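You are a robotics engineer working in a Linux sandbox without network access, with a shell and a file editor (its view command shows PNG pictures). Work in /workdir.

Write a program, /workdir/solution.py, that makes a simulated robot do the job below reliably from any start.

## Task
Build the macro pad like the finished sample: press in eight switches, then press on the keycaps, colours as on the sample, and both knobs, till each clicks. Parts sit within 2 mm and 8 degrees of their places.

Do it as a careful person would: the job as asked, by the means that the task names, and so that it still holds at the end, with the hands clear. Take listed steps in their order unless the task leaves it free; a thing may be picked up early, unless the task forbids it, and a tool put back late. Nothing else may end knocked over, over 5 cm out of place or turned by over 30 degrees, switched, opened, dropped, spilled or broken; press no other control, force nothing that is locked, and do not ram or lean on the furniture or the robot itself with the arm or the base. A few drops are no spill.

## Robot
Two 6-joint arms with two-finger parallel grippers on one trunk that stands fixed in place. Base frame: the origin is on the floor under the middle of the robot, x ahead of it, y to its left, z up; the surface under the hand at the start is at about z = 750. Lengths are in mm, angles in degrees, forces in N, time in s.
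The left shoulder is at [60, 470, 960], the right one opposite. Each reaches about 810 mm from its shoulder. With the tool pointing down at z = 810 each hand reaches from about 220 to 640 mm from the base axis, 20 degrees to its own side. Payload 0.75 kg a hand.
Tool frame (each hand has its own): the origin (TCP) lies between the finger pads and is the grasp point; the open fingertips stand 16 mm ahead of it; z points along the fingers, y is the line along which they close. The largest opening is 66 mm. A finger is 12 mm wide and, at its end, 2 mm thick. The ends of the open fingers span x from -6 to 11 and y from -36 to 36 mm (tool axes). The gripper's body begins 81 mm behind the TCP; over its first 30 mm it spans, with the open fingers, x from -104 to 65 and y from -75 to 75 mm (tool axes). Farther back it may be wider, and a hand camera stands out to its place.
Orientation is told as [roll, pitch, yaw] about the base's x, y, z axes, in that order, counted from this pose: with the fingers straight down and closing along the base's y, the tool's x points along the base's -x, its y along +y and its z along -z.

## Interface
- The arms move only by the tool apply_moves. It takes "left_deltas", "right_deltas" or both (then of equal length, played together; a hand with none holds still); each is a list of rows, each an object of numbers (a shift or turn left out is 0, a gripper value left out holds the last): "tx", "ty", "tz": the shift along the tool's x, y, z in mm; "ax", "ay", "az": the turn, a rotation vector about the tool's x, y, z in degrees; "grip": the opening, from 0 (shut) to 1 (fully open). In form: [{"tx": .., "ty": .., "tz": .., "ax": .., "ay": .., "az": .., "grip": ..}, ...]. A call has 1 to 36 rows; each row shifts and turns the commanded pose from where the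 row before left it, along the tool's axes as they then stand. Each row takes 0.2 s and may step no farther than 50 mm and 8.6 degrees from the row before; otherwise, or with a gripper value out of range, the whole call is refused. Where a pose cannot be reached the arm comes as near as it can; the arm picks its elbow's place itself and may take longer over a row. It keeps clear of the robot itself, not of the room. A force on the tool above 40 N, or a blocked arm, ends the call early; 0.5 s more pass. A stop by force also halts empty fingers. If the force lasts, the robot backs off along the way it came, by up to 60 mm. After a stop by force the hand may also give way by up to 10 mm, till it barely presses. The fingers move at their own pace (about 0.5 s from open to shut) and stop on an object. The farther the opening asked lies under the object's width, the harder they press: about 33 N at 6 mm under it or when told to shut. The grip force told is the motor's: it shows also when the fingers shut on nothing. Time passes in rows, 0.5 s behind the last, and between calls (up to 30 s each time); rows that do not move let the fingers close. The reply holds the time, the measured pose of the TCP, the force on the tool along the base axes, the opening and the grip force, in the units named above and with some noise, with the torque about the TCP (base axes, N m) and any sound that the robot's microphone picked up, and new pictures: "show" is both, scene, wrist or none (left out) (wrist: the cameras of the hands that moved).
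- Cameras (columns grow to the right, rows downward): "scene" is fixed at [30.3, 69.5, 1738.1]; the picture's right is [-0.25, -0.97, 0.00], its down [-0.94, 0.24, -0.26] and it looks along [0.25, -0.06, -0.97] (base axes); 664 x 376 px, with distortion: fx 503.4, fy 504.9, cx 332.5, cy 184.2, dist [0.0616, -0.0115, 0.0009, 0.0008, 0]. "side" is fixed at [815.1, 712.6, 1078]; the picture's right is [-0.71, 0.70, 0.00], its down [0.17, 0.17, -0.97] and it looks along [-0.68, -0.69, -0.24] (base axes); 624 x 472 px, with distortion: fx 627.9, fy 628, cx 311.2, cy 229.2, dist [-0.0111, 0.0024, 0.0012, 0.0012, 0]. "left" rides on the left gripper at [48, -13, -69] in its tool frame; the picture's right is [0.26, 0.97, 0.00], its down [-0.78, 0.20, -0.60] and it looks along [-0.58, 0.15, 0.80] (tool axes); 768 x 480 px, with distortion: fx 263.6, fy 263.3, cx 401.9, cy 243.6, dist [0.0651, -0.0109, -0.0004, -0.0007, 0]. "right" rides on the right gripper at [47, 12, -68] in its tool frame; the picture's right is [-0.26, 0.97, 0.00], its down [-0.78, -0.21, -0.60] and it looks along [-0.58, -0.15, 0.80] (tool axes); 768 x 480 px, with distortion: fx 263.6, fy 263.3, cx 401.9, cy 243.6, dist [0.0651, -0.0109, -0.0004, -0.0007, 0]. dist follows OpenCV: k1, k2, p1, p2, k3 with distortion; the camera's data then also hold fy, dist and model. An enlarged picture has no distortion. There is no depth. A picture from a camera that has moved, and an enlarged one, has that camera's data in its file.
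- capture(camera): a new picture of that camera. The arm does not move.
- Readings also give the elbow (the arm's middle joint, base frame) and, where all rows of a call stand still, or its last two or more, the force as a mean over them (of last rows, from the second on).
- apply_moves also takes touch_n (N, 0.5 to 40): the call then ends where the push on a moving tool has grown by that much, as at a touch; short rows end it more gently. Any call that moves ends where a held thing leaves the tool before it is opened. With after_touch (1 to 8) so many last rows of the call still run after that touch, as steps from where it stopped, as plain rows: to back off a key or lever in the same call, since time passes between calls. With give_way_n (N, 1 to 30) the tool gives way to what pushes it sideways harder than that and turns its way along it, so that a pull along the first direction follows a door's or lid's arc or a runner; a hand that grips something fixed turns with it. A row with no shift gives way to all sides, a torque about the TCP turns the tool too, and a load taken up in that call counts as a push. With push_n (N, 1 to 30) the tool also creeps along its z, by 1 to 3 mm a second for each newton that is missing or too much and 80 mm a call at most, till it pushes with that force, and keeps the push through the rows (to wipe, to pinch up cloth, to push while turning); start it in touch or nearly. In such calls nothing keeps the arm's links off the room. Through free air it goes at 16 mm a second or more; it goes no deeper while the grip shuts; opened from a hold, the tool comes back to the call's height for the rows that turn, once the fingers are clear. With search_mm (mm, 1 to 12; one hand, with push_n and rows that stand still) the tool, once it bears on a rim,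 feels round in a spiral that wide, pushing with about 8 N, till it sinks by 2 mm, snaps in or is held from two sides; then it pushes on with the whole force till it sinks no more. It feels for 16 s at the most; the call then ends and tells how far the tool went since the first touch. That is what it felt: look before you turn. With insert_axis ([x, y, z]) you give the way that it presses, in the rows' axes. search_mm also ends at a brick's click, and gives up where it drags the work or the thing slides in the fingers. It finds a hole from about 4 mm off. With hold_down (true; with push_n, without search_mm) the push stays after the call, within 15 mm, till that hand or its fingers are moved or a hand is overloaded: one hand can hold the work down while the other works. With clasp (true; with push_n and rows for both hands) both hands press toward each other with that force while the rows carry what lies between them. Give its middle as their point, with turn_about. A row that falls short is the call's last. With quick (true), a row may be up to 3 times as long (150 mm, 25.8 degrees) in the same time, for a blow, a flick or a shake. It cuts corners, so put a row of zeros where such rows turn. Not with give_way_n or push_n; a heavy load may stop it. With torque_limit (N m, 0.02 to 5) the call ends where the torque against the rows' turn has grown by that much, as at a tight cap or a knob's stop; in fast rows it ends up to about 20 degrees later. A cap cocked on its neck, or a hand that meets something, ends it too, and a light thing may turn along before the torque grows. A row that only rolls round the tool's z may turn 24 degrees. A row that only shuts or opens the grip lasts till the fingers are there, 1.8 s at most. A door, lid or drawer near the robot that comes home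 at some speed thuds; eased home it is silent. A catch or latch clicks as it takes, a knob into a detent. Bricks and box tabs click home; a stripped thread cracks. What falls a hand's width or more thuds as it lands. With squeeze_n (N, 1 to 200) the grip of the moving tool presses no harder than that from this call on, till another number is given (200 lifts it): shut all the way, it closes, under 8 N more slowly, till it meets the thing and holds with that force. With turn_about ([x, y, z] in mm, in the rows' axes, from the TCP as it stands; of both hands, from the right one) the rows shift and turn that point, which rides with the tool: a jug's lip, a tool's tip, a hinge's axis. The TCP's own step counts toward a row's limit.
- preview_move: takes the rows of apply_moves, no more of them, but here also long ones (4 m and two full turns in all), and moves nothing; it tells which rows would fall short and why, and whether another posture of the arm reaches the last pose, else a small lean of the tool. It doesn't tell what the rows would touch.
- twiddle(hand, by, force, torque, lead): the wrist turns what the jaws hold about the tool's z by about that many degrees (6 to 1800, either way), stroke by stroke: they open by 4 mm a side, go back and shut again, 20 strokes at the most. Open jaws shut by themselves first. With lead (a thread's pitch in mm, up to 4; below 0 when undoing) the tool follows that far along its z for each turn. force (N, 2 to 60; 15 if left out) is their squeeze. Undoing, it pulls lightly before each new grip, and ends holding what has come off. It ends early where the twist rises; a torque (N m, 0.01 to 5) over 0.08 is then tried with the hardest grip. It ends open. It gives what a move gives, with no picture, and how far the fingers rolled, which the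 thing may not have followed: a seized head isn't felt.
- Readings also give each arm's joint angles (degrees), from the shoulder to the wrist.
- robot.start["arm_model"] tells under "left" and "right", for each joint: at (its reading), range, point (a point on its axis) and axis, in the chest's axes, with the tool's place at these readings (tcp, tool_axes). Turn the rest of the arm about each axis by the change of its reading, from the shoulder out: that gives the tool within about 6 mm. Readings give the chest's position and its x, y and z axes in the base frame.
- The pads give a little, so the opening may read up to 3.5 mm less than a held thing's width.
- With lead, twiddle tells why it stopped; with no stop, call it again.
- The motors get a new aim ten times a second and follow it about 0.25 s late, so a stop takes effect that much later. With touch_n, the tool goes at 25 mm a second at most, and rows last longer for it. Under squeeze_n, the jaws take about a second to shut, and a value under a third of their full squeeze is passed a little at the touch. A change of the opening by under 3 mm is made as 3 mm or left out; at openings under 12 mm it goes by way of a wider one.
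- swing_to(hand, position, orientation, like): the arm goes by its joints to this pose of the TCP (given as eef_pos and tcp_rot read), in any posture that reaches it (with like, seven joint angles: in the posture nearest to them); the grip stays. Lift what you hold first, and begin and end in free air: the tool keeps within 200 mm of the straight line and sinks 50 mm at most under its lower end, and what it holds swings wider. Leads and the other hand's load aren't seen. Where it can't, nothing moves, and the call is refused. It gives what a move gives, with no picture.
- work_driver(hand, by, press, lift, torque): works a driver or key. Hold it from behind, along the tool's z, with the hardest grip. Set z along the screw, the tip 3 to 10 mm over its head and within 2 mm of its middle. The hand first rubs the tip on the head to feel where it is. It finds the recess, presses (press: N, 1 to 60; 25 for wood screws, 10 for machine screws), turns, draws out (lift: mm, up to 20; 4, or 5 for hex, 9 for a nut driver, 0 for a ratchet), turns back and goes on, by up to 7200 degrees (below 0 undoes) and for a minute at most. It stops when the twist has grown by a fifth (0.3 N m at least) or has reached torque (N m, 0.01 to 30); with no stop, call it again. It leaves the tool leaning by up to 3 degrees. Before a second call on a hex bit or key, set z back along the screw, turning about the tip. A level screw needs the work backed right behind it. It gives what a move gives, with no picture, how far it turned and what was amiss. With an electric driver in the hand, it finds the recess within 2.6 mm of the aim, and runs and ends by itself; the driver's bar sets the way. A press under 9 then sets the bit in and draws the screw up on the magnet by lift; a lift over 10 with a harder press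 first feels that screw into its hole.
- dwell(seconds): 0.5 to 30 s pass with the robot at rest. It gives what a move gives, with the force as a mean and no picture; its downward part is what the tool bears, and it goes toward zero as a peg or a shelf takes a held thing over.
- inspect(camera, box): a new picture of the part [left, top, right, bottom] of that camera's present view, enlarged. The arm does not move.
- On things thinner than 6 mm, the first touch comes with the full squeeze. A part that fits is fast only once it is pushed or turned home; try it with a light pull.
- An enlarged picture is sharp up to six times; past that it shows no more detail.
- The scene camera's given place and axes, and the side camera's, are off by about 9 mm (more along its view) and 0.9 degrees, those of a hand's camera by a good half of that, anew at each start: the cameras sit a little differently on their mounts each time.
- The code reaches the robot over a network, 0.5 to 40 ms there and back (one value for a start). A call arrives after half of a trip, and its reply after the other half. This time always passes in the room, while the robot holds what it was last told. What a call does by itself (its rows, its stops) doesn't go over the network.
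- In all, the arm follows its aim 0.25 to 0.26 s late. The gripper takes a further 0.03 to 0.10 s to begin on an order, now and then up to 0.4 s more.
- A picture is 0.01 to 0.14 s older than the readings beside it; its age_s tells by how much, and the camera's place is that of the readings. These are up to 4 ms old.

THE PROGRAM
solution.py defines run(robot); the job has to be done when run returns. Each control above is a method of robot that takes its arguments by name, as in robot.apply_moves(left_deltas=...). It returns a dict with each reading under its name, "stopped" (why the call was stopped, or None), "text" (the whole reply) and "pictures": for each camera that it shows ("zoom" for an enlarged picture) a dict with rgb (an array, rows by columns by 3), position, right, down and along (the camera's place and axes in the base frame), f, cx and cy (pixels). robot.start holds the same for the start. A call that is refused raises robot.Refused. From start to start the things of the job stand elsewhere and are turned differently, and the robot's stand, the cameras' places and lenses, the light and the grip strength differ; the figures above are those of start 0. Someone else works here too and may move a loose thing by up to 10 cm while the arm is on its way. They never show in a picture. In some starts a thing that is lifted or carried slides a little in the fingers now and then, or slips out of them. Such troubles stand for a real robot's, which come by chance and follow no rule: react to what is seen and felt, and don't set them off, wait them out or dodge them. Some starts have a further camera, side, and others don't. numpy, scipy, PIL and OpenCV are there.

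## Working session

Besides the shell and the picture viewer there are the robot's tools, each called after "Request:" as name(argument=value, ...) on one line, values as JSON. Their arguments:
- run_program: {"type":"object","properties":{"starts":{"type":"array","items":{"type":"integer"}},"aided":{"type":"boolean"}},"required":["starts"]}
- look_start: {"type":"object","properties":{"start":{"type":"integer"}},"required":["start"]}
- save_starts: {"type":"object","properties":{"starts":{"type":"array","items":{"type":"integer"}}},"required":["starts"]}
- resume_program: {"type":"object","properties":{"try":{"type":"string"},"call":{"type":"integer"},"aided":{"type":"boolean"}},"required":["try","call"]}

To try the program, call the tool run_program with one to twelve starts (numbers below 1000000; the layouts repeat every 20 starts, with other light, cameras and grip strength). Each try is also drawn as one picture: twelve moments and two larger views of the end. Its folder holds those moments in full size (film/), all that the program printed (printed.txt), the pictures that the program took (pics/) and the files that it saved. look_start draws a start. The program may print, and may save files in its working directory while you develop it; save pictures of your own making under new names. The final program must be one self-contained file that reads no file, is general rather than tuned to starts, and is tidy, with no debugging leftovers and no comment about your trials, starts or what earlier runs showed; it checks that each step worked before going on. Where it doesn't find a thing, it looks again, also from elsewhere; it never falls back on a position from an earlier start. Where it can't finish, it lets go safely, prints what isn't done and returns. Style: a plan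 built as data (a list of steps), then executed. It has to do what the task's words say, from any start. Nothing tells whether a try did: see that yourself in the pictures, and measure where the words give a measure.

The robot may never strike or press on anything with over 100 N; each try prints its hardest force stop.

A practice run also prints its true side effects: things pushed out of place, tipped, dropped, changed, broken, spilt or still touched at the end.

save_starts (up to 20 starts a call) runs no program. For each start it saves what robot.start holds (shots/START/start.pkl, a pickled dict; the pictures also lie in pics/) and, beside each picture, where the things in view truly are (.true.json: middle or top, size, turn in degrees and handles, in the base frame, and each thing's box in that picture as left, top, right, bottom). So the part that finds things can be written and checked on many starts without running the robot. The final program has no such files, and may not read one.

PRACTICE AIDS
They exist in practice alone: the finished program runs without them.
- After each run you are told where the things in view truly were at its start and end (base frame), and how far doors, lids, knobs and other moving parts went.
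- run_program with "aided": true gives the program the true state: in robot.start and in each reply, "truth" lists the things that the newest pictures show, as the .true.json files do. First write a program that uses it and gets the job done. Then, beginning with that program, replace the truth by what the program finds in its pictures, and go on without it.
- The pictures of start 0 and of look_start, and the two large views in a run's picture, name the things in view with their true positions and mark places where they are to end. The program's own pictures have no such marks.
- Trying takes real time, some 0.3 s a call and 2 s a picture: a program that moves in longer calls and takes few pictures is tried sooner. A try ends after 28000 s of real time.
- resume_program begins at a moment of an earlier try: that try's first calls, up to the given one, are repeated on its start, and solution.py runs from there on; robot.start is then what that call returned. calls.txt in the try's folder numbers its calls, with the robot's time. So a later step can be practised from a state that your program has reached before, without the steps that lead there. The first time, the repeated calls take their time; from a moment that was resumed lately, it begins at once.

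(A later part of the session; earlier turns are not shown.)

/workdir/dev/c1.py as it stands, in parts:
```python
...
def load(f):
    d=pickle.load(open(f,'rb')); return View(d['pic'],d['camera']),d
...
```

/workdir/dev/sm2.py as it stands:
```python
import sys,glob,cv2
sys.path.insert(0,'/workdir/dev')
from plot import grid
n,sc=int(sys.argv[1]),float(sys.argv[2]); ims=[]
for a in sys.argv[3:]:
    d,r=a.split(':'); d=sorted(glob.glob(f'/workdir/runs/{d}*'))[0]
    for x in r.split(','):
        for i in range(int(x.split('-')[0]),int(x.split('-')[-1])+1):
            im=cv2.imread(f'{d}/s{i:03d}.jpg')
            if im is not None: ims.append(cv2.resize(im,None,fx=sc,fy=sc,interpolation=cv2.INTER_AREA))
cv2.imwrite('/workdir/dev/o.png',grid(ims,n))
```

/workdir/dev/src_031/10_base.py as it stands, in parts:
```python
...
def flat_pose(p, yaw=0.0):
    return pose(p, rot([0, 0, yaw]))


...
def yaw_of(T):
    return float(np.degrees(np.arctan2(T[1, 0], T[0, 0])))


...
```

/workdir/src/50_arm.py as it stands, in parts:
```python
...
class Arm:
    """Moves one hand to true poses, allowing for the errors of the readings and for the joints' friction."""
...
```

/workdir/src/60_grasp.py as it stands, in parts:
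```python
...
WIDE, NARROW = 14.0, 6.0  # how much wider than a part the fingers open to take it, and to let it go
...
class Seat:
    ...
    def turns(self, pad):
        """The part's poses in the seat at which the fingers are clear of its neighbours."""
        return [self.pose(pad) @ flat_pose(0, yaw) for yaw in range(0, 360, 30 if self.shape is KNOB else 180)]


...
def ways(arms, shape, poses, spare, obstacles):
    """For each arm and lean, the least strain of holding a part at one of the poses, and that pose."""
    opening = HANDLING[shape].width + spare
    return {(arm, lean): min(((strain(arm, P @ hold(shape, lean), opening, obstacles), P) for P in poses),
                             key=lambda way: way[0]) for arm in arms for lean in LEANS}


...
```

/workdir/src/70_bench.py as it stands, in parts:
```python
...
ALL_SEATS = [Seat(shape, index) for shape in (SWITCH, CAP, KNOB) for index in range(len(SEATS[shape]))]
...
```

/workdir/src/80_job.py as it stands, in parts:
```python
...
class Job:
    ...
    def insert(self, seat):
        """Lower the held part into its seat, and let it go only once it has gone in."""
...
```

```bash
cd /workdir && sed -n '436,448p' runs/032_start61/calls.txt | cut -c1-400; grep -v "^scan\|snap .* id " runs/032_start61/log.txt | awk '/PICK cap \[ 477.8/{f=1} f' | grep -v "LOST PAD\|FOUND PAD" | cut -c1-170 | head -150
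```

```text
436 479.8 s apply_moves
437 480.7 s apply_moves
438 482.2 s apply_moves
439 488.3 s apply_moves
440 488.3 s inspect
441 490.3 s apply_moves
442 490.3 s inspect
443 492.0 s apply_moves
444 493.7 s apply_moves
445 495.4 s apply_moves
446 496.2 s swing_to
447 497.7 s apply_moves
448 497.7 s inspect
PICK cap [ 477.8 -246.9  748.5] yaw 60 tilt 0 by right lean -8 yaw 60 strain 0.9 t 1138.6 call 920
  snap 162 confirm cap 0.71 v1.00 [ 478.1 -246.   749.8] yaw 60 tilt 1 moved [ 0.3  0.9  1.4 -0.6  0.7  0. ] t 1143.2
  snap 163 straddle cap 0.77 v1.00 [ 478.1 -246.   750.2] yaw 60 tilt 2 moved [-0.1 -0.   0.4 -1.   1.2  0.1] t 1145.1
     lined miss [-0.36  0.6 ] h 4.9 tries 0.0 stretch 456 tilt 8 lag [[-0.1, -0.1, 0.0], [0.1, 0.1, 0.0]]
     sank 1.49
     sank 0.25
  snap 164 straddle cap 0.78 v1.00 [ 477.9 -246.1  750.3] yaw 60 tilt 2 moved [-0.3 -0.1  0.1 -1.2  1.1  0. ] t 1148.3
   held 16.0 [0.7 0.  0.1] t 1149.5
PUT [352.  16. 769.] lean 8 part [352.   13.3 749.8] yaw 90 tilt 1 t 1149.5
     F2 at 358.66 2.46 749.40 f [2.9 1.8 8.7] op 16.0
PICK cap [350.8  11.5 749.5] yaw 90 tilt 0 by left lean 15 yaw -180 strain 11.8 t 1158.9 call 935
   resync right 1158.9 travel
   resync left 1164.2 travel
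  snap 165 confirm cap 0.62 v1.00 [349.5  11.6 749.8] yaw 90 tilt 0 moved [-1.2  0.1  0.4 -0.2  0.3  0.1] t 1171.0
  snap 166 straddle cap 0.67 v1.00 [349.2  11.7 748.6] yaw 90 tilt 2 moved [-0.4  0.1 -1.2  1.  -1.3 -0.1] t 1172.9
     lined miss [-0.4  -0.95] h 3.1 tries 4.1 stretch 515 tilt 15 lag [[0.1, -0.1, -0.3], [0.1, 0.3, 0.2]]
     sank -1.21
     sank -0.30
  snap 167 straddle cap 0.70 v1.00 [349.5  11.6 749. ] yaw 90 tilt 2 moved [ 0.5  0.   0.4  1.  -1.4 -0. ] t 1183.2
   held 16.6 [1.8 0.  0. ] t 1184.6
INSERT cap 5 t 1184.6
  snap 168 see_load cap 0.69 v0.88 [539.8  89.2 806. ] yaw 88 tilt 3 moved [-1.   0.1  2.3 -0.8 -3.9  0.6] t 1193.6
  snap 169 case 0.70 v0.32 [514.   44.9 769. ] yaw -92 tilt 1 moved [-0.13  0.56  1.06  0.1  -1.49 -0.13] sd [0.1  0.16 0.36 0.46 0.44 0.17]
     lined miss [-2.32  1.28] h 2.8 tries 7.1 stretch 585 tilt 14 lag [[0.1, -0.1, 0.3], [0.0, 0.3, 0.5]]
     F0 at 0.20 -0.13 6.81 f [-0.3 -0.1  1.7] op 16.6
     F3 at -0.35 -1.40 3.42 f [-7.3  4.3  1.8] op 16.6
     F6 at -0.21 -1.11 3.22 f [-2.6  2.6  8.6] op 16.6
     F9 at -0.31 -1.24 3.32 f [-0.9 -0.4  8.9] op 16.6
     F12 at -0.22 -1.18 3.21 f [-8.9  7.8 10.5] op 16.6
     F16 at -0.23 -1.11 3.10 f [-8.9  6.3 15.2] op 16.6
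     F20 at -0.34 -1.14 2.90 f [-3.3  1.9 18.7] op 16.6
  snap 170 see_load cap 0.67 v0.88 [539.9  90.4 774.9] yaw 87 tilt 2 moved [-1.3  1.  -2.6  0.1 -0.4  0.4] t 1214.3
PRESS cap 5 t 1217.7
   resync left 1217.7 travel
  snap 171 case 0.72 v0.41 [514.5  44.5 768.4] yaw -92 tilt 0 moved [ 0.58 -0.49 -0.55  0.53  1.51 -0.01] sd [0.07 0.12 0.23 0.22 0.21 0.09]
  snap 172 check_seated cap 0.31 v1.00 [539.8  93.2 778. ] yaw -92 tilt 0 moved [-3.3  4.7  2.8 -0.  -0.   0.4] t 1223.2
press home cap 5: the part doesn't sit in cap 5
RECOVER t 1223.2 call 978 [(array([543.,  88., 819.]), 22.7), (array([ 269., -470., 1006.]), 65.9)]
  snap 175 spots [540.  93. 760.]
spots [(0.1, [368.0, 107.0]), (0.3, [380.0, 234.0]), (0.3, [390.0, 188.0]), (0.3, [394.0, 170.0]), (0.4, [417.0, 125.0])]
PICK cap [541.   94.9 775.3] yaw 63 tilt 30 by left lean 22 yaw 70 strain 60.8 t 1238.2 call 998
  snap 180 case 0.70 v0.41 [513.6  45.  768.1] yaw -92 tilt 1 moved [-0.99  0.54  0.06 -0.52 -0.5   0.15] sd [0.06 0.08 0.2  0.41 0.31 0.12]
  snap 181 confirm cap 0.70 v1.00 [540.2  95.1 773.5] yaw 64 tilt 31 moved [-0.8  0.2 -1.7 -0.6 -1.7  1. ] t 1242.0
  snap 182 straddle cap 0.65 v1.00 [540.5  95.  773.5] yaw 63 tilt 30 moved [ 0.3 -0.1  0.   0.2 -0.1 -0.2] t 1244.1
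   resync left 1250.4 line_up
     lined miss [1.81 0.14] h 2.5 tries 7.6 stretch 585 tilt 21 lag [[0.0, 0.4, 0.4], [-0.0, -0.0, 0.8]]
     sank -0.26
     sank 0.45
  snap 183 straddle cap 0.63 v1.00 [540.4  95.2 773.8] yaw 63 tilt 30 moved [-0.   0.2  0.3  0.4 -0.  -0.1] t 1260.0
   resync left 1269.5 line_up
     lined miss [-2.63  0.96] h 1.8 tries 7.6 stretch 583 tilt 21 lag [[-0.0, 0.5, 0.1], [-0.0, 0.2, 0.1]]
     sank -1.32
     sank -2.11
  snap 184 straddle cap 0.66 v1.00 [540.2  95.  773.9] yaw 63 tilt 30 moved [-0.2 -0.3  0.  -0.  -0.3  0. ] t 1277.4
     lined miss [0.72 0.11] h 4.6 tries 0.0 stretch 584 tilt 22 lag [[-0.0, 0.6, 0.1], [-0.0, 0.2, 0.1]]
     sank -1.77
     sank -1.27
  snap 185 straddle cap 0.66 v1.00 [540.3  95.1 773.9] yaw 63 tilt 30 moved [ 0.1  0.1  0.   0.1 -0.2  0.1] t 1281.7
   held 17.0 [ 1.9 -1.4  0.7] t 1284.9
PUT [373. 107. 771.] lean 22 part [366.  105.3 753.1] yaw -7 tilt 30 t 1284.9
     F2 at 369.62 114.88 750.24 f [ 1.9 -2.7  5.6] op 16.6
  snap 186 spots [364. 109. 760.]
PICK cap [361.1 106.7 751.4] yaw 4 tilt 0 by left lean 15 yaw -176 strain 10.6 t 1296.6 call 1044
  snap 188 confirm cap 0.70 v1.00 [360.  105.3 748.1] yaw 4 tilt 2 moved [-1.1 -1.4 -3.3  1.4 -1.4 -0.1] t 1303.3
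  snap 189 straddle cap 0.70 v1.00 [360.  105.4 748.9] yaw 4 tilt 1 moved [ 0.1  0.2  0.8  0.9 -1.1  0.1] t 1305.1
     lined miss [-0.5  -0.55] h 5.1 tries 0.0 stretch 440 tilt 15 lag [[0.0, 0.5, -0.2], [0.0, -0.1, 0.3]]
     sank -1.23
     sank -0.23
  snap 190 straddle cap 0.73 v1.00 [360.2 105.3 749.2] yaw 4 tilt 2 moved [ 0.3  0.   0.3  1.  -1.3  0. ] t 1308.4
   held 16.6 [ 1.4  0.  -0.2] t 1309.5
INSERT cap 5 t 1309.5
  snap 191 see_load cap 0.68 v0.87 [539.9  90.1 805. ] yaw 87 tilt 5 moved [-0.4 -0.2  1.7 -0.7 -4.3 -1.1] t 1318.8
  snap 192 case 0.80 v0.28 [513.9  45.  768.6] yaw -92 tilt 1 moved [ 0.31 -0.01  0.52  0.08 -0.58 -0.05] sd [0.1  0.16 0.35 0.53 0.41 0.2 ]
     lined miss [-0.3   0.32] h 4.9 tries 5.1 stretch 586 tilt 15 lag [[0.1, 0.5, 0.3], [-0.1, 0.0, 0.8]]
     F0 at -0.49 -0.84 1.36 f [-13.6   7.8   1.9] op 16.6
     F3 at -0.30 -0.64 1.06 f [-7.7  5.8  5.8] op 16.6
   !! 1332.3 ['heard: snap'] None [542.  95. 791.]
     F6 at -0.32 -0.55 -0.94 f [ 7.8 -5.   9.6] op 16.6
PICK cap [393.1   9.6 750.5] yaw 42 tilt 0 by left lean 15 yaw 42 strain 15.4 t 1335.5 call 1069
  snap 193 confirm cap 0.79 v1.00 [392.1  10.3 750.3] yaw 42 tilt 1 moved [-1.   0.7 -0.2 -1.   0.1  0.2] t 1338.6
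  snap 194 straddle cap 0.64 v1.00 [392.   10.4 750.3] yaw 42 tilt 1 moved [-0.1  0.  -0.  -0.9  0.2 -0.1] t 1340.4
     lined miss [-0.22  0.91] h 2.2 tries 4.1 stretch 560 tilt 15 lag [[0.1, 0.6, 0.2], [0.0, 0.1, 0.7]]
     sank -0.98
     sank -0.08
  snap 195 straddle cap 0.74 v1.00 [392.   10.2 750.3] yaw 42 tilt 1 moved [-0.1 -0.3 -0.1 -1.   0.1 -0. ] t 1350.7
   held 16.3 [ 0.1 -0.  -0. ] t 1351.8
INSERT cap 6 t 1351.8
  snap 196 see_load cap 0.73 v0.82 [539.5  71.2 805.8] yaw 87 tilt 5 moved [-0.  -0.3 -0.5 -1.6 -4.1 -0.2] t 1354.5
  snap 197 case 0.77 v0.32 [513.5  45.1 768.3] yaw -91 tilt 1 moved [-0.41  0.13 -0.29  0.04  0.43  0.42] sd [0.07 0.09 0.23 0.29 0.3  0.11]
press home cap 6: cap 6 can't be reached with the part held like this
RECOVER t 1354.5 call 1085 [(array([539.,  76., 825.]), 16.3), (array([ 269., -470., 1006.]), 65.9)]
PUT [395.  14. 769.] lean 15 part [391.4  10.8 749.6] yaw 42 tilt 4 t 1354.5
     F2 at 389.19 25.36 748.26 f [0.2 0.3 6.5] op 16.3
   resync left 1363.8 travel
PICK cap [388.7  13.5 749. ] yaw 42 tilt 0 by left lean 22 yaw 42 strain 16.1 t 1370.4 call 1105
  snap 200 confirm cap 0.64 v1.00 [388.6  13.4 750.2] yaw 42 tilt 1 moved [-0.1 -0.1  1.2 -1.2 -0.   0.1] t 1374.4
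  snap 201 straddle cap 0.70 v1.00 [388.8  13.4 750.5] yaw 42 tilt 1 moved [ 0.2 -0.1  0.3 -1.   0.   0. ] t 1376.2
     lined miss [-0.65  0.38] h 4.3 tries 0.0 stretch 558 tilt 22 lag [[0.0, 0.1, -0.0], [-0.0, 0.2, 0.6]]
     sank 1.60
     sank -0.09
  snap 202 straddle cap 0.71 v1.00 [388.6  13.7 750.4] yaw 42 tilt 1 moved [-0.2  0.1 -0.1 -1.1  0.1 -0.1] t 1379.4
   held 16.3 [ 0.  -0.  -0.2] t 1380.5
INSERT cap 6 t 1380.5
  snap 203 see_load cap 0.74 v0.77 [541.5  67.7 807.3] yaw 89 tilt 1 moved [-0.9 -0.4 -1.6 -1.   0.   0.4] t 1383.2
  snap 204 case 0.71 v0.39 [513.4  45.1 768.1] yaw -92 tilt 0 moved [-0.93  0.24  0.06  0.1  -0.15  0.05] sd [0.07 0.08 0.2  0.24 0.2  0.09]
     lined miss [ 0.84 -0.52] h 4.7 tries 7.1 stretch 579 tilt 21 lag [[0.0, 0.1, 0.4], [-0.0, 0.1, 0.9]]
     F0 at 0.58 0.96 1.58 f [-13.6   9.9   0.9] op 16.3
     F3 at -0.19 0.30 -1.02 f [-7.1  5.3  5.2] op 16.3
     F6 at 0.01 0.25 -1.13 f [-2.6  2.1  7. ] op 16.3
     F9 at 0.11 0.24 -1.43 f [ 3.6 -2.3 10.3] op 16.3
   !! 1402.1 ['heard: snap'] None [542.  75. 792.]
     F12 at 0.12 0.14 -1.92 f [-2.4  2.5 13.1] op 16.3
spots [(0.9, [355.0, 10.0]), (8.5, [349.0, -104.0]), (43.9, [427.0, 107.0])]
PICK cap [ 430.2 -297.2  749. ] yaw 58 tilt 0 by right lean -8 yaw 58 strain 0.9 t 1413.3 call 1136
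  snap 205 confirm cap 0.73 v1.00 [ 430.8 -296.1  750.2] yaw 58 tilt 2 moved [ 0.7  1.1  1.2 -0.6  1.4  0.1] t 1417.4
  snap 206 straddle cap 0.76 v1.00 [ 430.8 -296.2  750.3] yaw 58 tilt 2 moved [-0.1 -0.2  0.1 -1.   1.3  0.1] t 1419.2
     lined miss [-1.22  0.04] h 3.5 tries 3.2 stretch 391 tilt 8 lag [[0.0, 0.0, 0.0], [-0.0, 0.1, 0.1]]
     sank 1.29
     sank 1.89
  snap 207 straddle cap 0.78 v1.00 [ 430.8 -296.1  750.5] yaw 58 tilt 2 moved [-0.1  0.   0.2 -1.1  1.2 -0. ] t 1427.7
     lined miss [0.75 0.36] h 4.9 tries 0.0 stretch 392 tilt 8 lag [[0.0, 0.0, 0.0], [-0.0, 0.0, 0.1]]
     sank 0.39
     sank 0.77
  snap 208 straddle cap 0.78 v1.00 [ 430.6 -296.1  750.4] yaw 58 tilt 2 moved [-0.4 -0.1 -0.1 -1.1  1.2  0. ] t 1432.0
   held 16.3 [ 0.5 -0.   0.8] t 1433.1
PUT [355.  12. 769.] lean 8 part [355.    9.6 749.2] yaw 90 tilt 0 t 1433.1
     F2 at 346.77 -0.72 749.07 f [-2.7 -4.4  3.4] op 16.3
PICK cap [355.5   8.  749. ] yaw 90 tilt 0 by left lean 22 yaw 180 strain 19.6 t 1442.5 call 1159
   resync right 1442.5 travel
  snap 209 confirm cap 0.66 v0.85 [355.5   8.7 750.4] yaw 89 tilt 1 moved [ 0.1  0.7  1.3 -0.5  0.7 -0.9] t 1453.9
  snap 210 straddle cap 0.70 v1.00 [355.7   9.1 747.8] yaw 89 tilt 2 moved [ 0.1  0.3 -2.5  1.5 -1.4 -0.1] t 1455.6
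     lined miss [ 0.59 -2.53] h 6.5 tries 7.2 stretch 511 tilt 21 lag [[0.1, -0.0, 0.4], [0.1, 0.4, 0.4]]
     sank 2.82
     sank 1.88
  snap 211 straddle cap 0.70 v1.00 [355.5   8.9 748.6] yaw 89 tilt 2 moved [-0.1 -0.   0.8  1.4 -1.3 -0. ] t 1471.3
   resync left 1472.6 go
     lined miss [-0.49 -0.86] h 5.1 tries 6.1 stretch 508 tilt 21 lag [[0.1, 0.1, 0.4], [0.1, 0.3, -0.0]]
     sank 0.57
     sank 1.46
  snap 212 straddle cap 0.69 v1.00 [355.4   8.9 748.9] yaw 89 tilt 1 moved [ 0.   0.2  0.3  1.  -0.9 -0.1] t 1487.0
     lined miss [0.17 0.21] h 4.4 tries 0.0 stretch 508 tilt 22 lag [[0.1, 0.3, 0.4], [0.1, 0.3, -0.1]]
     sank 0.08
     sank 1.00
  snap 213 straddle cap 0.70 v1.00 [355.5   8.8 749. ] yaw 89 tilt 1 moved [ 0.2 -0.   0.1  0.9 -1.   0. ] t 1491.5
   held 16.3 [-0.9  0.   0.7] t 1492.7
INSERT cap 7 t 1492.7
  snap 214 see_load cap 0.65 v0.79 [541.9  52.4 808.2] yaw 89 tilt 2 moved [-0.1  0.4  1.2 -0.9 -1.3  0.7] t 1502.0
  snap 215 case 0.72 v0.37 [514.1  45.  767.9] yaw -92 tilt 0 moved [ 0.72 -0.04 -0.13 -0.23 -0.05 -0.41] sd [0.06 0.07 0.16 0.25 0.21 0.08]
press home cap 7: cap 7 can't be reached with the part held like this
RECOVER t 1502.0 call 1198 [(array([541.,  58., 825.]), 16.3), (array([ 269., -472., 1004.]), 65.9)]
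```

```bash
cd /workdir && cat dev/core.py | head -30; ls shots/1; cat > dev/far.py <<'E'
import sys,json,pickle,glob
sys.path.insert(0,'dev')
from core import *
class R: 
    class Refused(Exception): pass
for n in range(20):
    r=R(); r.start=pickle.load(open(f'shots/{n}/start.pkl','rb'))
    tj=json.load(open(glob.glob(f'shots/{n}/**/*scene*.true.json',recursive=True)[0]))
    th=tj if isinstance(tj,list) else tj.get('things',tj)
    c=[t for t in th if 'case' in t['name']][0]
    P=flat_pose([*c['middle'][:2],768],c.get('turn',c.get('turned')))
    arms=[Arm(r,'left'),Arm(r,'right')]
    out=[]
    for s in ALL_SEATS:
        w=ways(arms,s.shape,s.turns(P),NARROW,[])
        k=min(w,key=lambda k:w[k][0]); out.append(f'{w[k][0]:.0f}{k[0].side[0]}')
    print(n,P[:2,3],round(yaw_of(P)),' '.join(out))
E
python3 dev/far.py
```

```text
import glob,sys,pickle,time
sys.path.insert(0,'/workdir/dev')
for f in sorted(glob.glob('/workdir/src/[0-8]*.py')): exec(compile(open(f).read(),f,'exec'),globals())
from plot import grid,panel
np.set_printoptions(suppress=True,linewidth=200,precision=2)
def cam_of(p):
    u,_,vt=np.linalg.svd(np.array([p['right'],p['down'],p['along']]).T); return pose(p['position'],u@vt)
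def show(view,items,blockers=(),z=1,crop=None,txt=''):
    im=cv2.resize(view.rgb[...,::-1],None,fx=z,fy=z,interpolation=cv2.INTER_AREA if z<1 else cv2.INTER_CUBIC).copy()
    for k,(shape,T) in enumerate(items):
        rows=shape.samples(T,view.eye); P=apply(T,rows[:,:3]); P=P[~view.covered(P,[b for b in blockers if b[1] is not T])]
        for u in (view.project(P)+.5)*z-.5:
            if abs(u).max()<5000: cv2.circle(im,(int(u[0]*16),int(u[1]*16)),13,[(0,255,0),(255,0,255),(255,255,0)][k%3],-1,cv2.LINE_AA,4)
    if crop:
        c=(view.project(apply(items[0][1],items[0][0].centre))*z).astype(int); c=np.clip(c,crop,np.maximum(crop,np.array(im.shape[1::-1])-crop)); im=im[c[1]-crop:c[1]+crop,c[0]-crop:c[0]+crop].copy()
    cv2.putText(im,txt,(3,14),0,.45,(0,0,0),3);cv2.putText(im,txt,(3,14),0,.45,(255,255,0))
    return im
pics
start.pklTraceback (most recent call last):
  File "/workdir/dev/far.py", line 11, in <module>
    P=flat_pose([*c['middle'][:2],768],c.get('turn',c.get('turned')))
                  ~^^^^^^^^^^
KeyError: 'middle'
```

```bash
cd /workdir && ls shots/1/pics; head -c 600 shots/1/pics/*scene*.true.json
```

```text
000_left.json
000_left.png
000_left.true.json
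000_right.json
000_right.png
000_right.true.json
000_scene.json
000_scene.png
000_scene.true.json
000_side.json
000_side.png
000_side.true.json
{"time_s": 0.0, "things": [{"name": "macro pad case", "centre": [505.0, 42.0, 765.0], "size": [128.0, 92.0, 31.0], "yaw": -92.0, "tilt": 0, "foot_top_z": [750.0, 781.0], "box": [324, 227, 406, 282]}, {"name": "key switch", "centre": [609.0, 232.0, 758.0], "size": [16.0, 16.0, 15.0], "yaw": -176.0, "tilt": 0, "foot_top_z": [750.0, 765.0], "box": [481, 314, 494, 327]}, {"name": "red blank keycap", "centre": [468.0, -247.0, 755.0], "size": [18.0, 18.0, 11.0], "yaw": -120.0, "tilt": 0, "foot_top_z": [750.0, 761.0], "box": [204, 218, 218, 231]}, {"name": "key switch", "centre": [596.0, -29.0, 758.0
```

```bash
cd /workdir && sed -i "s/c\['middle'\]/c['centre']/; s/c.get('turn',c.get('turned'))/c['yaw']/" dev/far.py && python3 dev/far.py; cat src/40_chain.py | sed -n 1,130p
```

```text
0 [411. 113.] -81 0l 0l 0l 0l 0l 0l 0l 0l 0l 0l 0l 0l 0l 0l 0l 0l 0l 0l
1 [505.  42.] -92 0l 1l 2l 3l 5l 6l 8l 10l 0l 1l 2l 3l 5l 6l 8l 10l 4r 8r
2 [398. 114.] -82 0l 0l 0l 0l 0l 0l 0l 0l 0l 0l 0l 0l 0l 0l 0l 0l 0l 0l
3 [501.  86.] -90 0l 0l 0l 1l 1l 2l 3l 5l 0l 0l 0l 1l 1l 2l 3l 5l 2l 4l
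4 [418. 154.] -86 0l 0l 0l 0l 0l 0l 0l 0l 0l 0l 0l 0l 0l 0l 0l 0l 0l 0l
5 [445. 230.] -90 0l 0l 0l 0l 0l 0l 0l 0l 0l 0l 0l 0l 0l 0l 0l 0l 0l 0l
6 [391. 165.] -172 0l 0l 0l 0l 0l 0l 0l 0l 0l 0l 0l 0l 0l 0l 0l 0l 0l 0l
7 [395.  30.] -90 0l 0l 0l 0l 0l 0l 0l 1l 0l 0l 0l 0l 0l 0l 0l 1l 0r 1r
8 [397.  84.] -88 0l 0l 0l 0l 0l 0l 0l 0l 0l 0l 0l 0l 0l 0l 0l 0l 0l 0l
9 [430.  76.] 89 2l 1l 0l 0l 0l 0l 0l 0l 2l 1l 0l 0l 0l 0l 0l 0l 0l 0l
10 [379.  10.] 10 0r 0r 0r 0r 0l 0l 0l 0l 0r 0r 0r 0r 0l 0l 0l 0l 2r 0l
11 [453.  10.] -83 0l 0l 1l 2r 2l 2l 4l 5l 0l 0l 2l 2r 2l 2l 4l 5l 0r 2r
12 [318. 114.] 40 0l 0l 0l 0l 0l 0l 0l 0l 0l 0l 0l 0l 0l 0l 0l 0l 0l 0l
13 [462.  51.] -86 0l 0l 0l 1l 0l 1l 2l 3l 0l 0l 0l 1l 0l 1l 2l 3l 2l 4l
14 [417.  91.] -90 0l 0l 0l 0l 0l 0l 0l 0l 0l 0l 0l 0l 0l 0l 0l 0l 0l 0l
15 [516. 142.] -99 0l 0l 0l 0l 1l 2l 2l 3l 0l 0l 0l 0l 1l 2l 2l 3l 0l 2l
16 [435. 153.] -87 0l 0l 0l 0l 0l 0l 0l 0l 0l 0l 0l 0l 0l 0l 0l 0l 0l 0l
17 [495.  80.] -90 0l 0l 0l 1l 1l 2l 3l 4l 0l 0l 0l 1l 1l 2l 3l 4l 2l 4l
18 [396. 164.] -92 0l 0l 0l 0l 0l 0l 0l 0l 0l 0l 0l 0l 0l 0l 0l 0l 0l 0l
19 [396. 119.] 90 0l 0l 0l 0l 0l 0l 0l 0l 0l 0l 0l 0l 0l 0l 0l 0l 0l 0l
# ---------------------------------------------------------------- kinematics and calibration

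JOINTS = [0, 1, 3, 4, 5, 6]  # the third of the seven angles that are read is no joint
# How far the readings may be off: joint zeros, the camera's mount (shift, turn), the arm's foot (shift, turn).
DOUBT = np.array([1.0, 0.5, 0.5, 3.0, 2.0, 3.0, 4.0, 4.0, 8.0, 0.4, 0.4, 0.4, 2.0, 2.0, 3.0, 0.3, 0.3, 0.3])
NEAREST, FARTHEST = 190.0, 590.0  # the useful distances of the wrist from the shoulder
MARGINS = np.array([8.0, 2.5, 8.0, 8.0, 8.0, 8.0])  # to keep from the ends of the joints' ranges
SIGHTING_NOISE = np.diag([0.25] * 3 + [0.12] * 3) ** 2


def square_up(axes):
    u, _, vt = np.linalg.svd(np.array(axes, float).T)
    return u @ vt


def pose_from(position, orientation):
    return pose(position, Rotation.from_euler("xyz", orientation, degrees=True).as_matrix() @ TOOL_DOWN)


def tool_as_read(reply, side):
    return pose_from(reply[side + "_eef_pos"], reply[side + "_tcp_rot"])


def camera_as_read(picture):
    return pose(picture["position"], square_up([picture["right"], picture["down"], picture["along"]]))


def twists(axes, points, at):
    """Shift (mm) and turn (degrees) at a point for one degree about each of the given lines, as columns."""
    return np.c_[np.radians(np.cross(axes, at - points)), axes].T


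def free_motions(T, at):
    """The same for the six motions of a frame."""
    return np.c_[np.r_[T[:3, :3], np.zeros((3, 3))], twists(T[:3, :3].T, T[:3, 3], at)]


def turn_covariance(R, spread):
    both = np.kron(np.eye(2), R)
    return both @ spread @ both.T


@dataclass(eq=False)
class Mark:
    """A thing that lies flat at a known height, which the calibration rests on."""
    pose: np.ndarray


@dataclass
class Sighting:
    q: np.ndarray
    pose: np.ndarray  # of the thing, in the camera's frame
    centre: np.ndarray  # the point that the spread is about, in the thing's frame
    spread: np.ndarray  # in the camera's axes
    mark: Mark  # None for the hand's own fingers


class Chain:
    """An arm's kinematics, together with the errors of its readings as learnt from the hand's camera."""

    def __init__(self, start, side):
        model = start["arm_model"][side]
        chest = pose(start["chest position"], square_up(start["chest axes"]))
        self.at = np.array(model["at"])[JOINTS]
        self.range = np.array(model["range"])[JOINTS]
        self.points = apply(chest, np.array(model["point"])[JOINTS])
        self.axes = unit(np.array(model["axis"])[JOINTS]) @ chest[:3, :3].T
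        self.tool_at = chest @ pose(model["tcp"], square_up(model["tool_axes"]))
        self.shoulder = self.points[1]
        self.mount = inv(tool_as_read(start, side)) @ camera_as_read(start["pictures"][side])
        self.forget()

    def forget(self):
        self.errors = np.zeros(len(DOUBT))
        self.spread = np.diag(DOUBT ** 2)
        self.frame = pose()  # a level shift and turn that makes this arm's places agree with the other arm's
        self.sightings, self.misfit = [], 0.0

    def forward(self, q):
        """The tool's pose as it would be read, and the joints' axes and points."""
        R, shift = np.eye(3), np.zeros(3)
        axes, points = np.empty((6, 3)), np.empty((6, 3))
        for i in range(6):
            axes[i], points[i] = R @ self.axes[i], R @ self.points[i] + shift
            R = R @ rot(self.axes[i] * (q[i] - self.at[i]))
            shift = points[i] - R @ self.points[i]
        return pose(shift, R) @ self.tool_at, axes, points

    def jacobian(self, q):
        T, axes, points = self.forward(q)
        return twists(axes, points, T[:3, 3])

    def backward(self, T, q):
        """The joint angles near q at which the tool would read T; None if there are none."""
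        q = np.array(q, float)
        for _ in range(40):
            now, axes, points = self.forward(q)
            J = twists(axes, points, now[:3, 3])
            step = np.linalg.solve(J.T @ J + 1e-4 * np.eye(6), J.T @ gap(now, T))
            size = abs(step).max()
            q += step * min(1.0, 25 / (size + 1e-9))
            if size < 2e-3:
                return q if norm(gap(now, T)) < 0.1 else None
        return None

    @property
    def foot(self):
        return self.frame @ moved(pose(self.shoulder), self.errors[12:]) @ pose(-self.shoulder)

    @property
    def true_mount(self):
        return self.mount @ moved(pose(), self.errors[6:12])

    def tool(self, q):
        """Where the tool truly is at the angles q."""
        return self.foot @ self.forward(q + self.errors[:6])[0]

    def camera(self, q):
        return self.tool(q) @ self.true_mount

    def angles_for(self, T, q):
        """The angles near q that truly bring the tool to T; None if it is out of reach."""
        q = self.backward(inv(self.foot) @ T, q + self.errors[:6])
        return None if q is None else q - self.errors[:6]

    def leeway(self, q):
        """How many times its margin is left to the joint that is nearest to an end of its range."""
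        return (np.minimum(q - self.range[:, 0], self.range[:, 1] - q) / MARGINS).min()

    def sensitivity(self, q, at):
```

```bash
cd /workdir && ls runs | tail -40 | tr '\n' ' '; for k in cap knob; do echo $k; grep -h "^INSERT $k" runs/0{28,29,30,31,32}*/log.txt | wc -l;  grep -h "^PRESS $k" runs/0{28,29,30,31,32}*/log.txt | wc -l; done; grep -B12 -A12 "^PRESS \(cap\|knob\)" runs/0{30,31}*/log.txt | grep "PRESS\|  F[0-9]\|check_seated\|!!\|press home" | sed 's/log.txt.//; s/runs.//' | cut -c1-130 | head -150
```

```text
020_start2 021_start0 021_start2 021_start24 021_start7 022_start2 023_start0 023_start2 023_start24 023_start7 024_start0 024_start2 024_start7 025_start0 026_start1 026_start11 026_start13 026_start4 027_start13 028_start1 028_start13 029_start1 029_start11 029_start13 029_start15 030_start13 030_start3 030_start5 031_start41 031_start43 031_start45 031_start46 031_start48 031_start49 031_start50 031_start52 031_start53 031_start54 032_start61 032_start66 cap
90
2
knob
21
3
031_start48/     F0 at 0.23 1.19 10.26 f [ 1.  -1.8  2.6] op 19.0
031_start48/     F3 at 0.25 1.03 8.65 f [ 2.1 -2.5  6.8] op 19.0
031_start48/     F6 at -0.70 0.02 3.25 f [-0.5 -0.5  2.2] op 19.0
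031_start48/     F11 at -0.96 -0.15 0.25 f [-5.6  6.6  9.8] op 19.0
031_start48/     F16 at -0.98 -0.14 -1.54 f [ 4.4 -5.9 14.1] op 19.0
031_start48/     F20 at -0.99 -0.13 -6.34 f [ 9.1 -7.9 19.2] op 17.7
031_start48/PRESS knob 2 t 991.6
031_start48/  snap 173 check_seated knob 0.83 v1.00 [415.9  55.6 771.1] yaw -90 tilt 0 moved [ 0.2  0.4 -0.5 -0.1  0.2 -2. ] t 991
031_start48/     F0 at -0.31 -0.09 17.69 f [-5.1  6.7  2. ] op 0.0
031_start48/     F3 at -0.54 -0.31 17.19 f [-6.3  6.4  3.5] op 0.0
031_start48/     F6 at -0.75 -0.51 17.09 f [-4.9  5.8  6.9] op 0.0
031_start48/     F9 at -0.64 -0.41 17.09 f [ 1.3 -2.  10.6] op 0.0
031_start48/     F12 at -0.64 -0.41 16.89 f [ 1.4 -1.1 14.4] op 0.0
031_start48/   !! 1001.2 ['heard: snap'] None [417.  58. 803.]
031_start48/     F16 at -0.54 -0.42 16.19 f [-5.   4.6 14. ] op 0.0
```

```bash
cd /workdir && grep -B3 -A16 "^press home" runs/032_start66/log.txt | cut -c1-170 | grep -v "LOST PAD\|FOUND PAD"; sed -n 24,52p runs/032_start66/log.txt | grep "^    "
```

```text
     F12 at 0.68 -0.59 14.82 f [ 3.2 -2.4 14.7] op 0.0
PICK switch [319.6 458.5 752.4] yaw -28 tilt 0 by left lean 0 yaw -28 strain 0.0 t 361.4 call 365
  snap 60 confirm switch 0.00 v1.00 [328.4 453.7 750.9] yaw -37 tilt 0 moved [ 8.8 -4.8 -1.5  0.   0.  -8.9] t 365.0
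press home switch 6: the switch isn't where it was seen
RECOVER t 365.0 call 367 [(array([324., 457., 804.]), 29.9), (array([ 270., -468., 1005.]), 66.0)]
scan [320. 458. 760.] 200 15 True t 371.9 loose 12
  snap 63 spots [320. 458. 760.]
  snap 64 id switch 0.71 v1.00 [302. 553. 752.] t0 at [302. 554. 759.] fl 750.0
PICK switch [375.  566.9 751.7] yaw 73 tilt 0 by left lean 0 yaw 73 strain 0.0 t 375.7 call 380
  snap 65 confirm switch 0.74 v1.00 [376.7 568.3 749.2] yaw 73 tilt 0 moved [ 1.7  1.4 -2.5 -0.2 -0.2 -0.3] t 380.1
  snap 66 straddle switch 0.59 v1.00 [377.7 569.  750.2] yaw 73 tilt 1 moved [ 1.   0.6  1.  -0.3 -0.6 -0.1] t 382.1
     lined miss [-0.51 -0.13] h 1.7 tries 2.1 stretch 337 tilt 0 lag [[0.0, -0.2, 0.2], [0.1, -0.4, 0.1]]
     sank -0.02
     sank -0.18
  snap 67 straddle switch 0.59 v1.00 [377.4 568.8 750.5] yaw 73 tilt 1 moved [-0.2 -0.2  0.3 -0.3 -0.4  0.1] t 388.8
   held 14.6 [-0.3 -0.  -0.4] t 390.1
--
spots [(0.0, [311.0, 1.0]), (7.7, [292.0, 108.0]), (12.2, [370.0, -78.0]), (35.5, [439.0, -83.0])]
PICK cap [ 422.1 -114.6  750.2] yaw 53 tilt 0 by right lean 0 yaw 143 strain 0.0 t 525.1 call 499
  snap 91 confirm cap 0.79 v1.00 [ 420.9 -113.3  749.2] yaw 53 tilt 2 moved [-1.2  1.3 -1.  -1.6 -0.5 -0. ] t 531.6
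press home cap 1: the cap isn't where it was seen
RECOVER t 531.6 call 501 [(array([ 268.,  471., 1006.]), 66.0), (array([ 419., -115.,  796.]), 32.0)]
scan [ 422. -115.  756.] 200 15 True t 543.4 loose 9
  snap 94 spots [ 422. -115.  760.]
  snap 95 id cap 0.66 v1.00 [ 422. -113.  750.] t1 at [ 422. -113.  759.] fl 750.0
spots [(0.0, [311.0, 1.0]), (7.7, [292.0, 108.0]), (12.4, [370.0, -78.0]), (35.3, [337.0, -108.0]), (37.0, [439.0, -83.0])]
PICK cap [ 328.3 -142.3  750.6] yaw 30 tilt 0 by right lean 0 yaw 30 strain 0.0 t 553.9 call 518
  snap 96 confirm cap 0.71 v1.00 [ 329.1 -142.5  749. ] yaw 30 tilt 1 moved [ 0.8 -0.2 -1.7 -0.6  0.6  0. ] t 558.3
  snap 97 straddle cap 0.69 v1.00 [ 329.2 -142.3  749.1] yaw 30 tilt 1 moved [ 0.1  0.1  0.1 -0.4  0.8  0.1] t 560.2
     lined miss [0.8 0.1] h 4.0 tries 0.0 stretch 422 tilt 0 lag [[-0.0, 0.0, -0.1], [0.0, -0.0, 0.1]]
     sank -0.46
     sank -0.35
  snap 98 straddle cap 0.67 v1.00 [ 329.1 -142.4  749.8] yaw 30 tilt 1 moved [-0.2 -0.1  0.7 -0.5  0.9 -0. ] t 563.4
--
     lined miss [-1.03 -0.3 ] h 3.4 tries 3.2 stretch 498 tilt 0 lag [[0.1, 0.7, -0.8], [0.1, 0.1, -0.2]]
     sank -0.85
     sank -0.34
press home knob 1: the fingers don't get down around the knob
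RECOVER t 1079.6 call 915 [(array([522., 290., 770.]), 34.0), (array([ 268., -469., 1004.]), 66.0)]
PICK knob [269.9 237.4 749.4] yaw 9 tilt 0 by left lean 0 yaw -141 strain 0.0 t 1087.5 call 925
  snap 171 confirm knob 0.70 v1.00 [271.1 236.  748.5] yaw 8 tilt 0 moved [ 1.3 -1.4 -0.9  0.2  0.  -1.1] t 1093.6
  snap 172 straddle knob 0.70 v1.00 [270.3 236.2 748.3] yaw 8 tilt 0 moved [-0.8  0.2 -0.2  0.2  0.2  0.5] t 1095.9
     lined miss [0.04 0.32] h 2.8 tries 1.1 stretch 316 tilt 1 lag [[0.0, 0.1, -0.3], [-0.1, -0.0, 0.1]]
     sank -0.19
     sank 0.49
  snap 173 straddle knob 0.71 v1.00 [270.7 235.7 749.2] yaw 8 tilt 0 moved [ 0.4 -0.5  0.9  0.1 -0.  -0.2] t 1101.1
   held 19.0 [ 0.2  0.1 -0.5] t 1102.3
INSERT knob 1 t 1102.3
  snap 174 see_load knob 0.73 v0.86 [338.3 187.5 809. ] yaw -139 tilt 1 moved [ 0.3  0.3 -0.2  0.5  0.4  1.8] t 1104.1
  snap 175 case 0.78 v0.26 [386.9 170.5 768.6] yaw -172 tilt 1 moved [ 0.42 -1.2   0.6   0.95  0.3  -0.2 ] sd [0.09 0.11 0.27 0.42 0.27 0.1 ]
    cap [ 422.1 -114.6  750.2] yaw 53 tilt 0 m 0.20 [-1.   -0.07]
    cap [ 450.5 -169.8  753.3] yaw 23 tilt 0 m 0.10 [ 0.99 -0.15]
    cap [ 328.3 -142.3  750.6] yaw 30 tilt 0 m 0.12 [-1.   -0.05]
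    cap [355.  -12.4 756.8] yaw 34 tilt 23 m 0.10 [ 0.99 -0.17]
    cap [320.5 -75.8 755.4] yaw 26 tilt 0 m 0.14 [ 0.24 -0.97]
```

```bash
cd /workdir && python3 dev/sm2.py 3 0.6 032_start66:91,95,96,97,60,64; grep -B22 "^press home knob 1" runs/032_start66/log.txt | cut -c1-170; sed -n 1,60p src/35_find.py
```

```text
     F3 at -0.07 -0.08 1.49 f [ 2.6 -2.3  8.9] op 16.0
     F6 at -0.28 -0.09 0.58 f [-3.5  2.2  5.9] op 16.0
   !! 1034.3 ['heard: snap'] None [381. 144. 793.]
     F9 at -0.57 0.02 -0.54 f [ 3.3 -3.8 14.2] op 16.0
PICK knob [524.2 294.7 751.3] yaw -3 tilt 0 by left lean 0 yaw -123 strain 0.0 t 1037.5 call 883
  snap 164 confirm knob 0.75 v1.00 [524.8 293.3 750.1] yaw -13 tilt 0 moved [  0.6  -1.4  -1.2  -0.1   0.1 -10.6] t 1043.3
  snap 165 straddle knob 0.71 v1.00 [524.9 293.1 750.6] yaw -15 tilt 0 moved [ 0.1 -0.2  0.5  0.1  0.2 -1.6] t 1045.6
     lined miss [-0.26 -0.55] h 4.8 tries 1.0 stretch 499 tilt 0 lag [[0.1, 0.5, -0.6], [0.0, 0.2, -0.2]]
     sank -2.28
     sank -2.09
  snap 166 straddle knob 0.70 v1.00 [525.1 293.1 750.7] yaw -14 tilt 0 moved [0.1 0.  0.1 0.1 0.2 0.9] t 1050.8
     lined miss [-1.39  0.89] h 2.6 tries 6.1 stretch 495 tilt 0 lag [[0.1, 0.5, -0.6], [0.0, 0.0, -0.2]]
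     sank -2.17
     sank -3.62
  snap 167 straddle knob 0.70 v1.00 [524.8 293.2 749.8] yaw -13 tilt 0 moved [-0.3  0.1 -0.9  0.1  0.3  0.8] t 1065.5
     lined miss [-0.19  0.38] h 1.7 tries 0.0 stretch 500 tilt 1 lag [[0.1, 0.7, -0.8], [0.0, 0.3, -0.2]]
     sank -1.93
     sank -2.65
  snap 168 straddle knob 0.68 v1.00 [524.8 293.2 750.5] yaw -13 tilt 0 moved [ 0.   0.   0.7  0.1  0.3 -0.2] t 1069.7
     lined miss [-1.03 -0.3 ] h 3.4 tries 3.2 stretch 498 tilt 0 lag [[0.1, 0.7, -0.8], [0.1, 0.1, -0.2]]
     sank -0.85
     sank -0.34
press home knob 1: the fingers don't get down around the knob
# ---------------------------------------------------------------- finding things in pictures

SURE = {SWITCH: 0.5, CAP: 0.63, KNOB: 0.63}  # the score from which on a fit tells what the thing is
SURE_FALLEN = 0.52
RESTING_TILTS = {SWITCH: (80, 104, 139, 180), CAP: (101, 180), KNOB: (90, 180)}


class Map:
    """A view redrawn as if from straight above, true to scale at one level. Rows run along x, columns along y."""

    def __init__(self, view, centre, half, scale):
        x, y = (np.arange(-h, h, 1 / scale) for h in half)
        self.points = np.stack(np.meshgrid(x, y, [0.0], indexing="ij"), -1)[:, :, 0] + centre
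        self.scale = scale
        view = view.reduced(centre, 1.4 * scale)
        pixels = view.project(self.points)
        self.valid = view.inside(pixels, 1)
        self.rgb = view.read(pixels, view.rgb).astype(np.float32)

    def offsets(self, half):
        """The x and y (mm) of the cells of a square filter."""
        steps = np.arange(-int(half * self.scale), int(half * self.scale) + 1) / self.scale
        return np.stack(np.meshgrid(steps, steps, indexing="ij"), -1)

    def mean(self, image, mask):
        """The image's mean under a mask, for each place of the mask."""
        return cv2.filter2D(image, -1, (mask / mask.sum()).astype(np.float32), borderType=cv2.BORDER_REPLICATE)

    def peaks(self, merit, floor, spacing):
        """The cells where the merit is highest within spacing mm, best first."""
        size = 2 * int(spacing * self.scale) + 1
        tops = (merit == cv2.dilate(merit, np.ones((size, size)))) & (merit > floor) & self.valid
        return sorted(map(tuple, np.argwhere(tops)), key=lambda cell: -merit[cell])


def pad_guesses(view, centre):
    """Rough poses of whatever has a pad's blue rim."""
    top = Map(view, np.r_[centre[:2], DESK + PLATE_HEIGHT], (260, 340), 0.5)
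    blueness = np.clip(np.log((top.rgb[..., 2] + 8) / (top.rgb[..., 0] + 8)), -0.4, 0.3) * top.valid
    yaws = np.arange(0, 180, 6)
    merits = []
    for yaw in yaws:
        beyond = (abs(top.offsets(100) @ rot([0, 0, yaw])[:2, :2]) - CASE_HALF).max(-1)
        merits.append(top.mean(blueness, abs(beyond + 4) < 4) - top.mean(blueness, abs(beyond - 10) < 6))
    merits = np.array(merits)
    return [flat_pose(top.points[cell], yaws[merits[:, cell[0], cell[1]].argmax()])
            for cell in top.peaks(merits.max(0), 0.2, 40)[:4]]


def fit_pad(view, shape, guesses, blockers=(), reach=12.0):
    """Coarse to fine, so that the camera's pose may be some degrees off."""
    centre = guesses[0][:3, 3]
    coarse = view.reduced(centre, 1.0)
    fit = max((locate(coarse, shape, guess, information([15, 15, 8], [4, 4, 8]), blockers, reach) for guess in guesses),
              key=lambda f: f.score)
    return unslipped(view, shape, fit, blockers)


def unslipped(view, shape, fit, blockers):
    """Refine a pad's fit, trying also one key's pitch to either side, where many of its edges match as well."""
```

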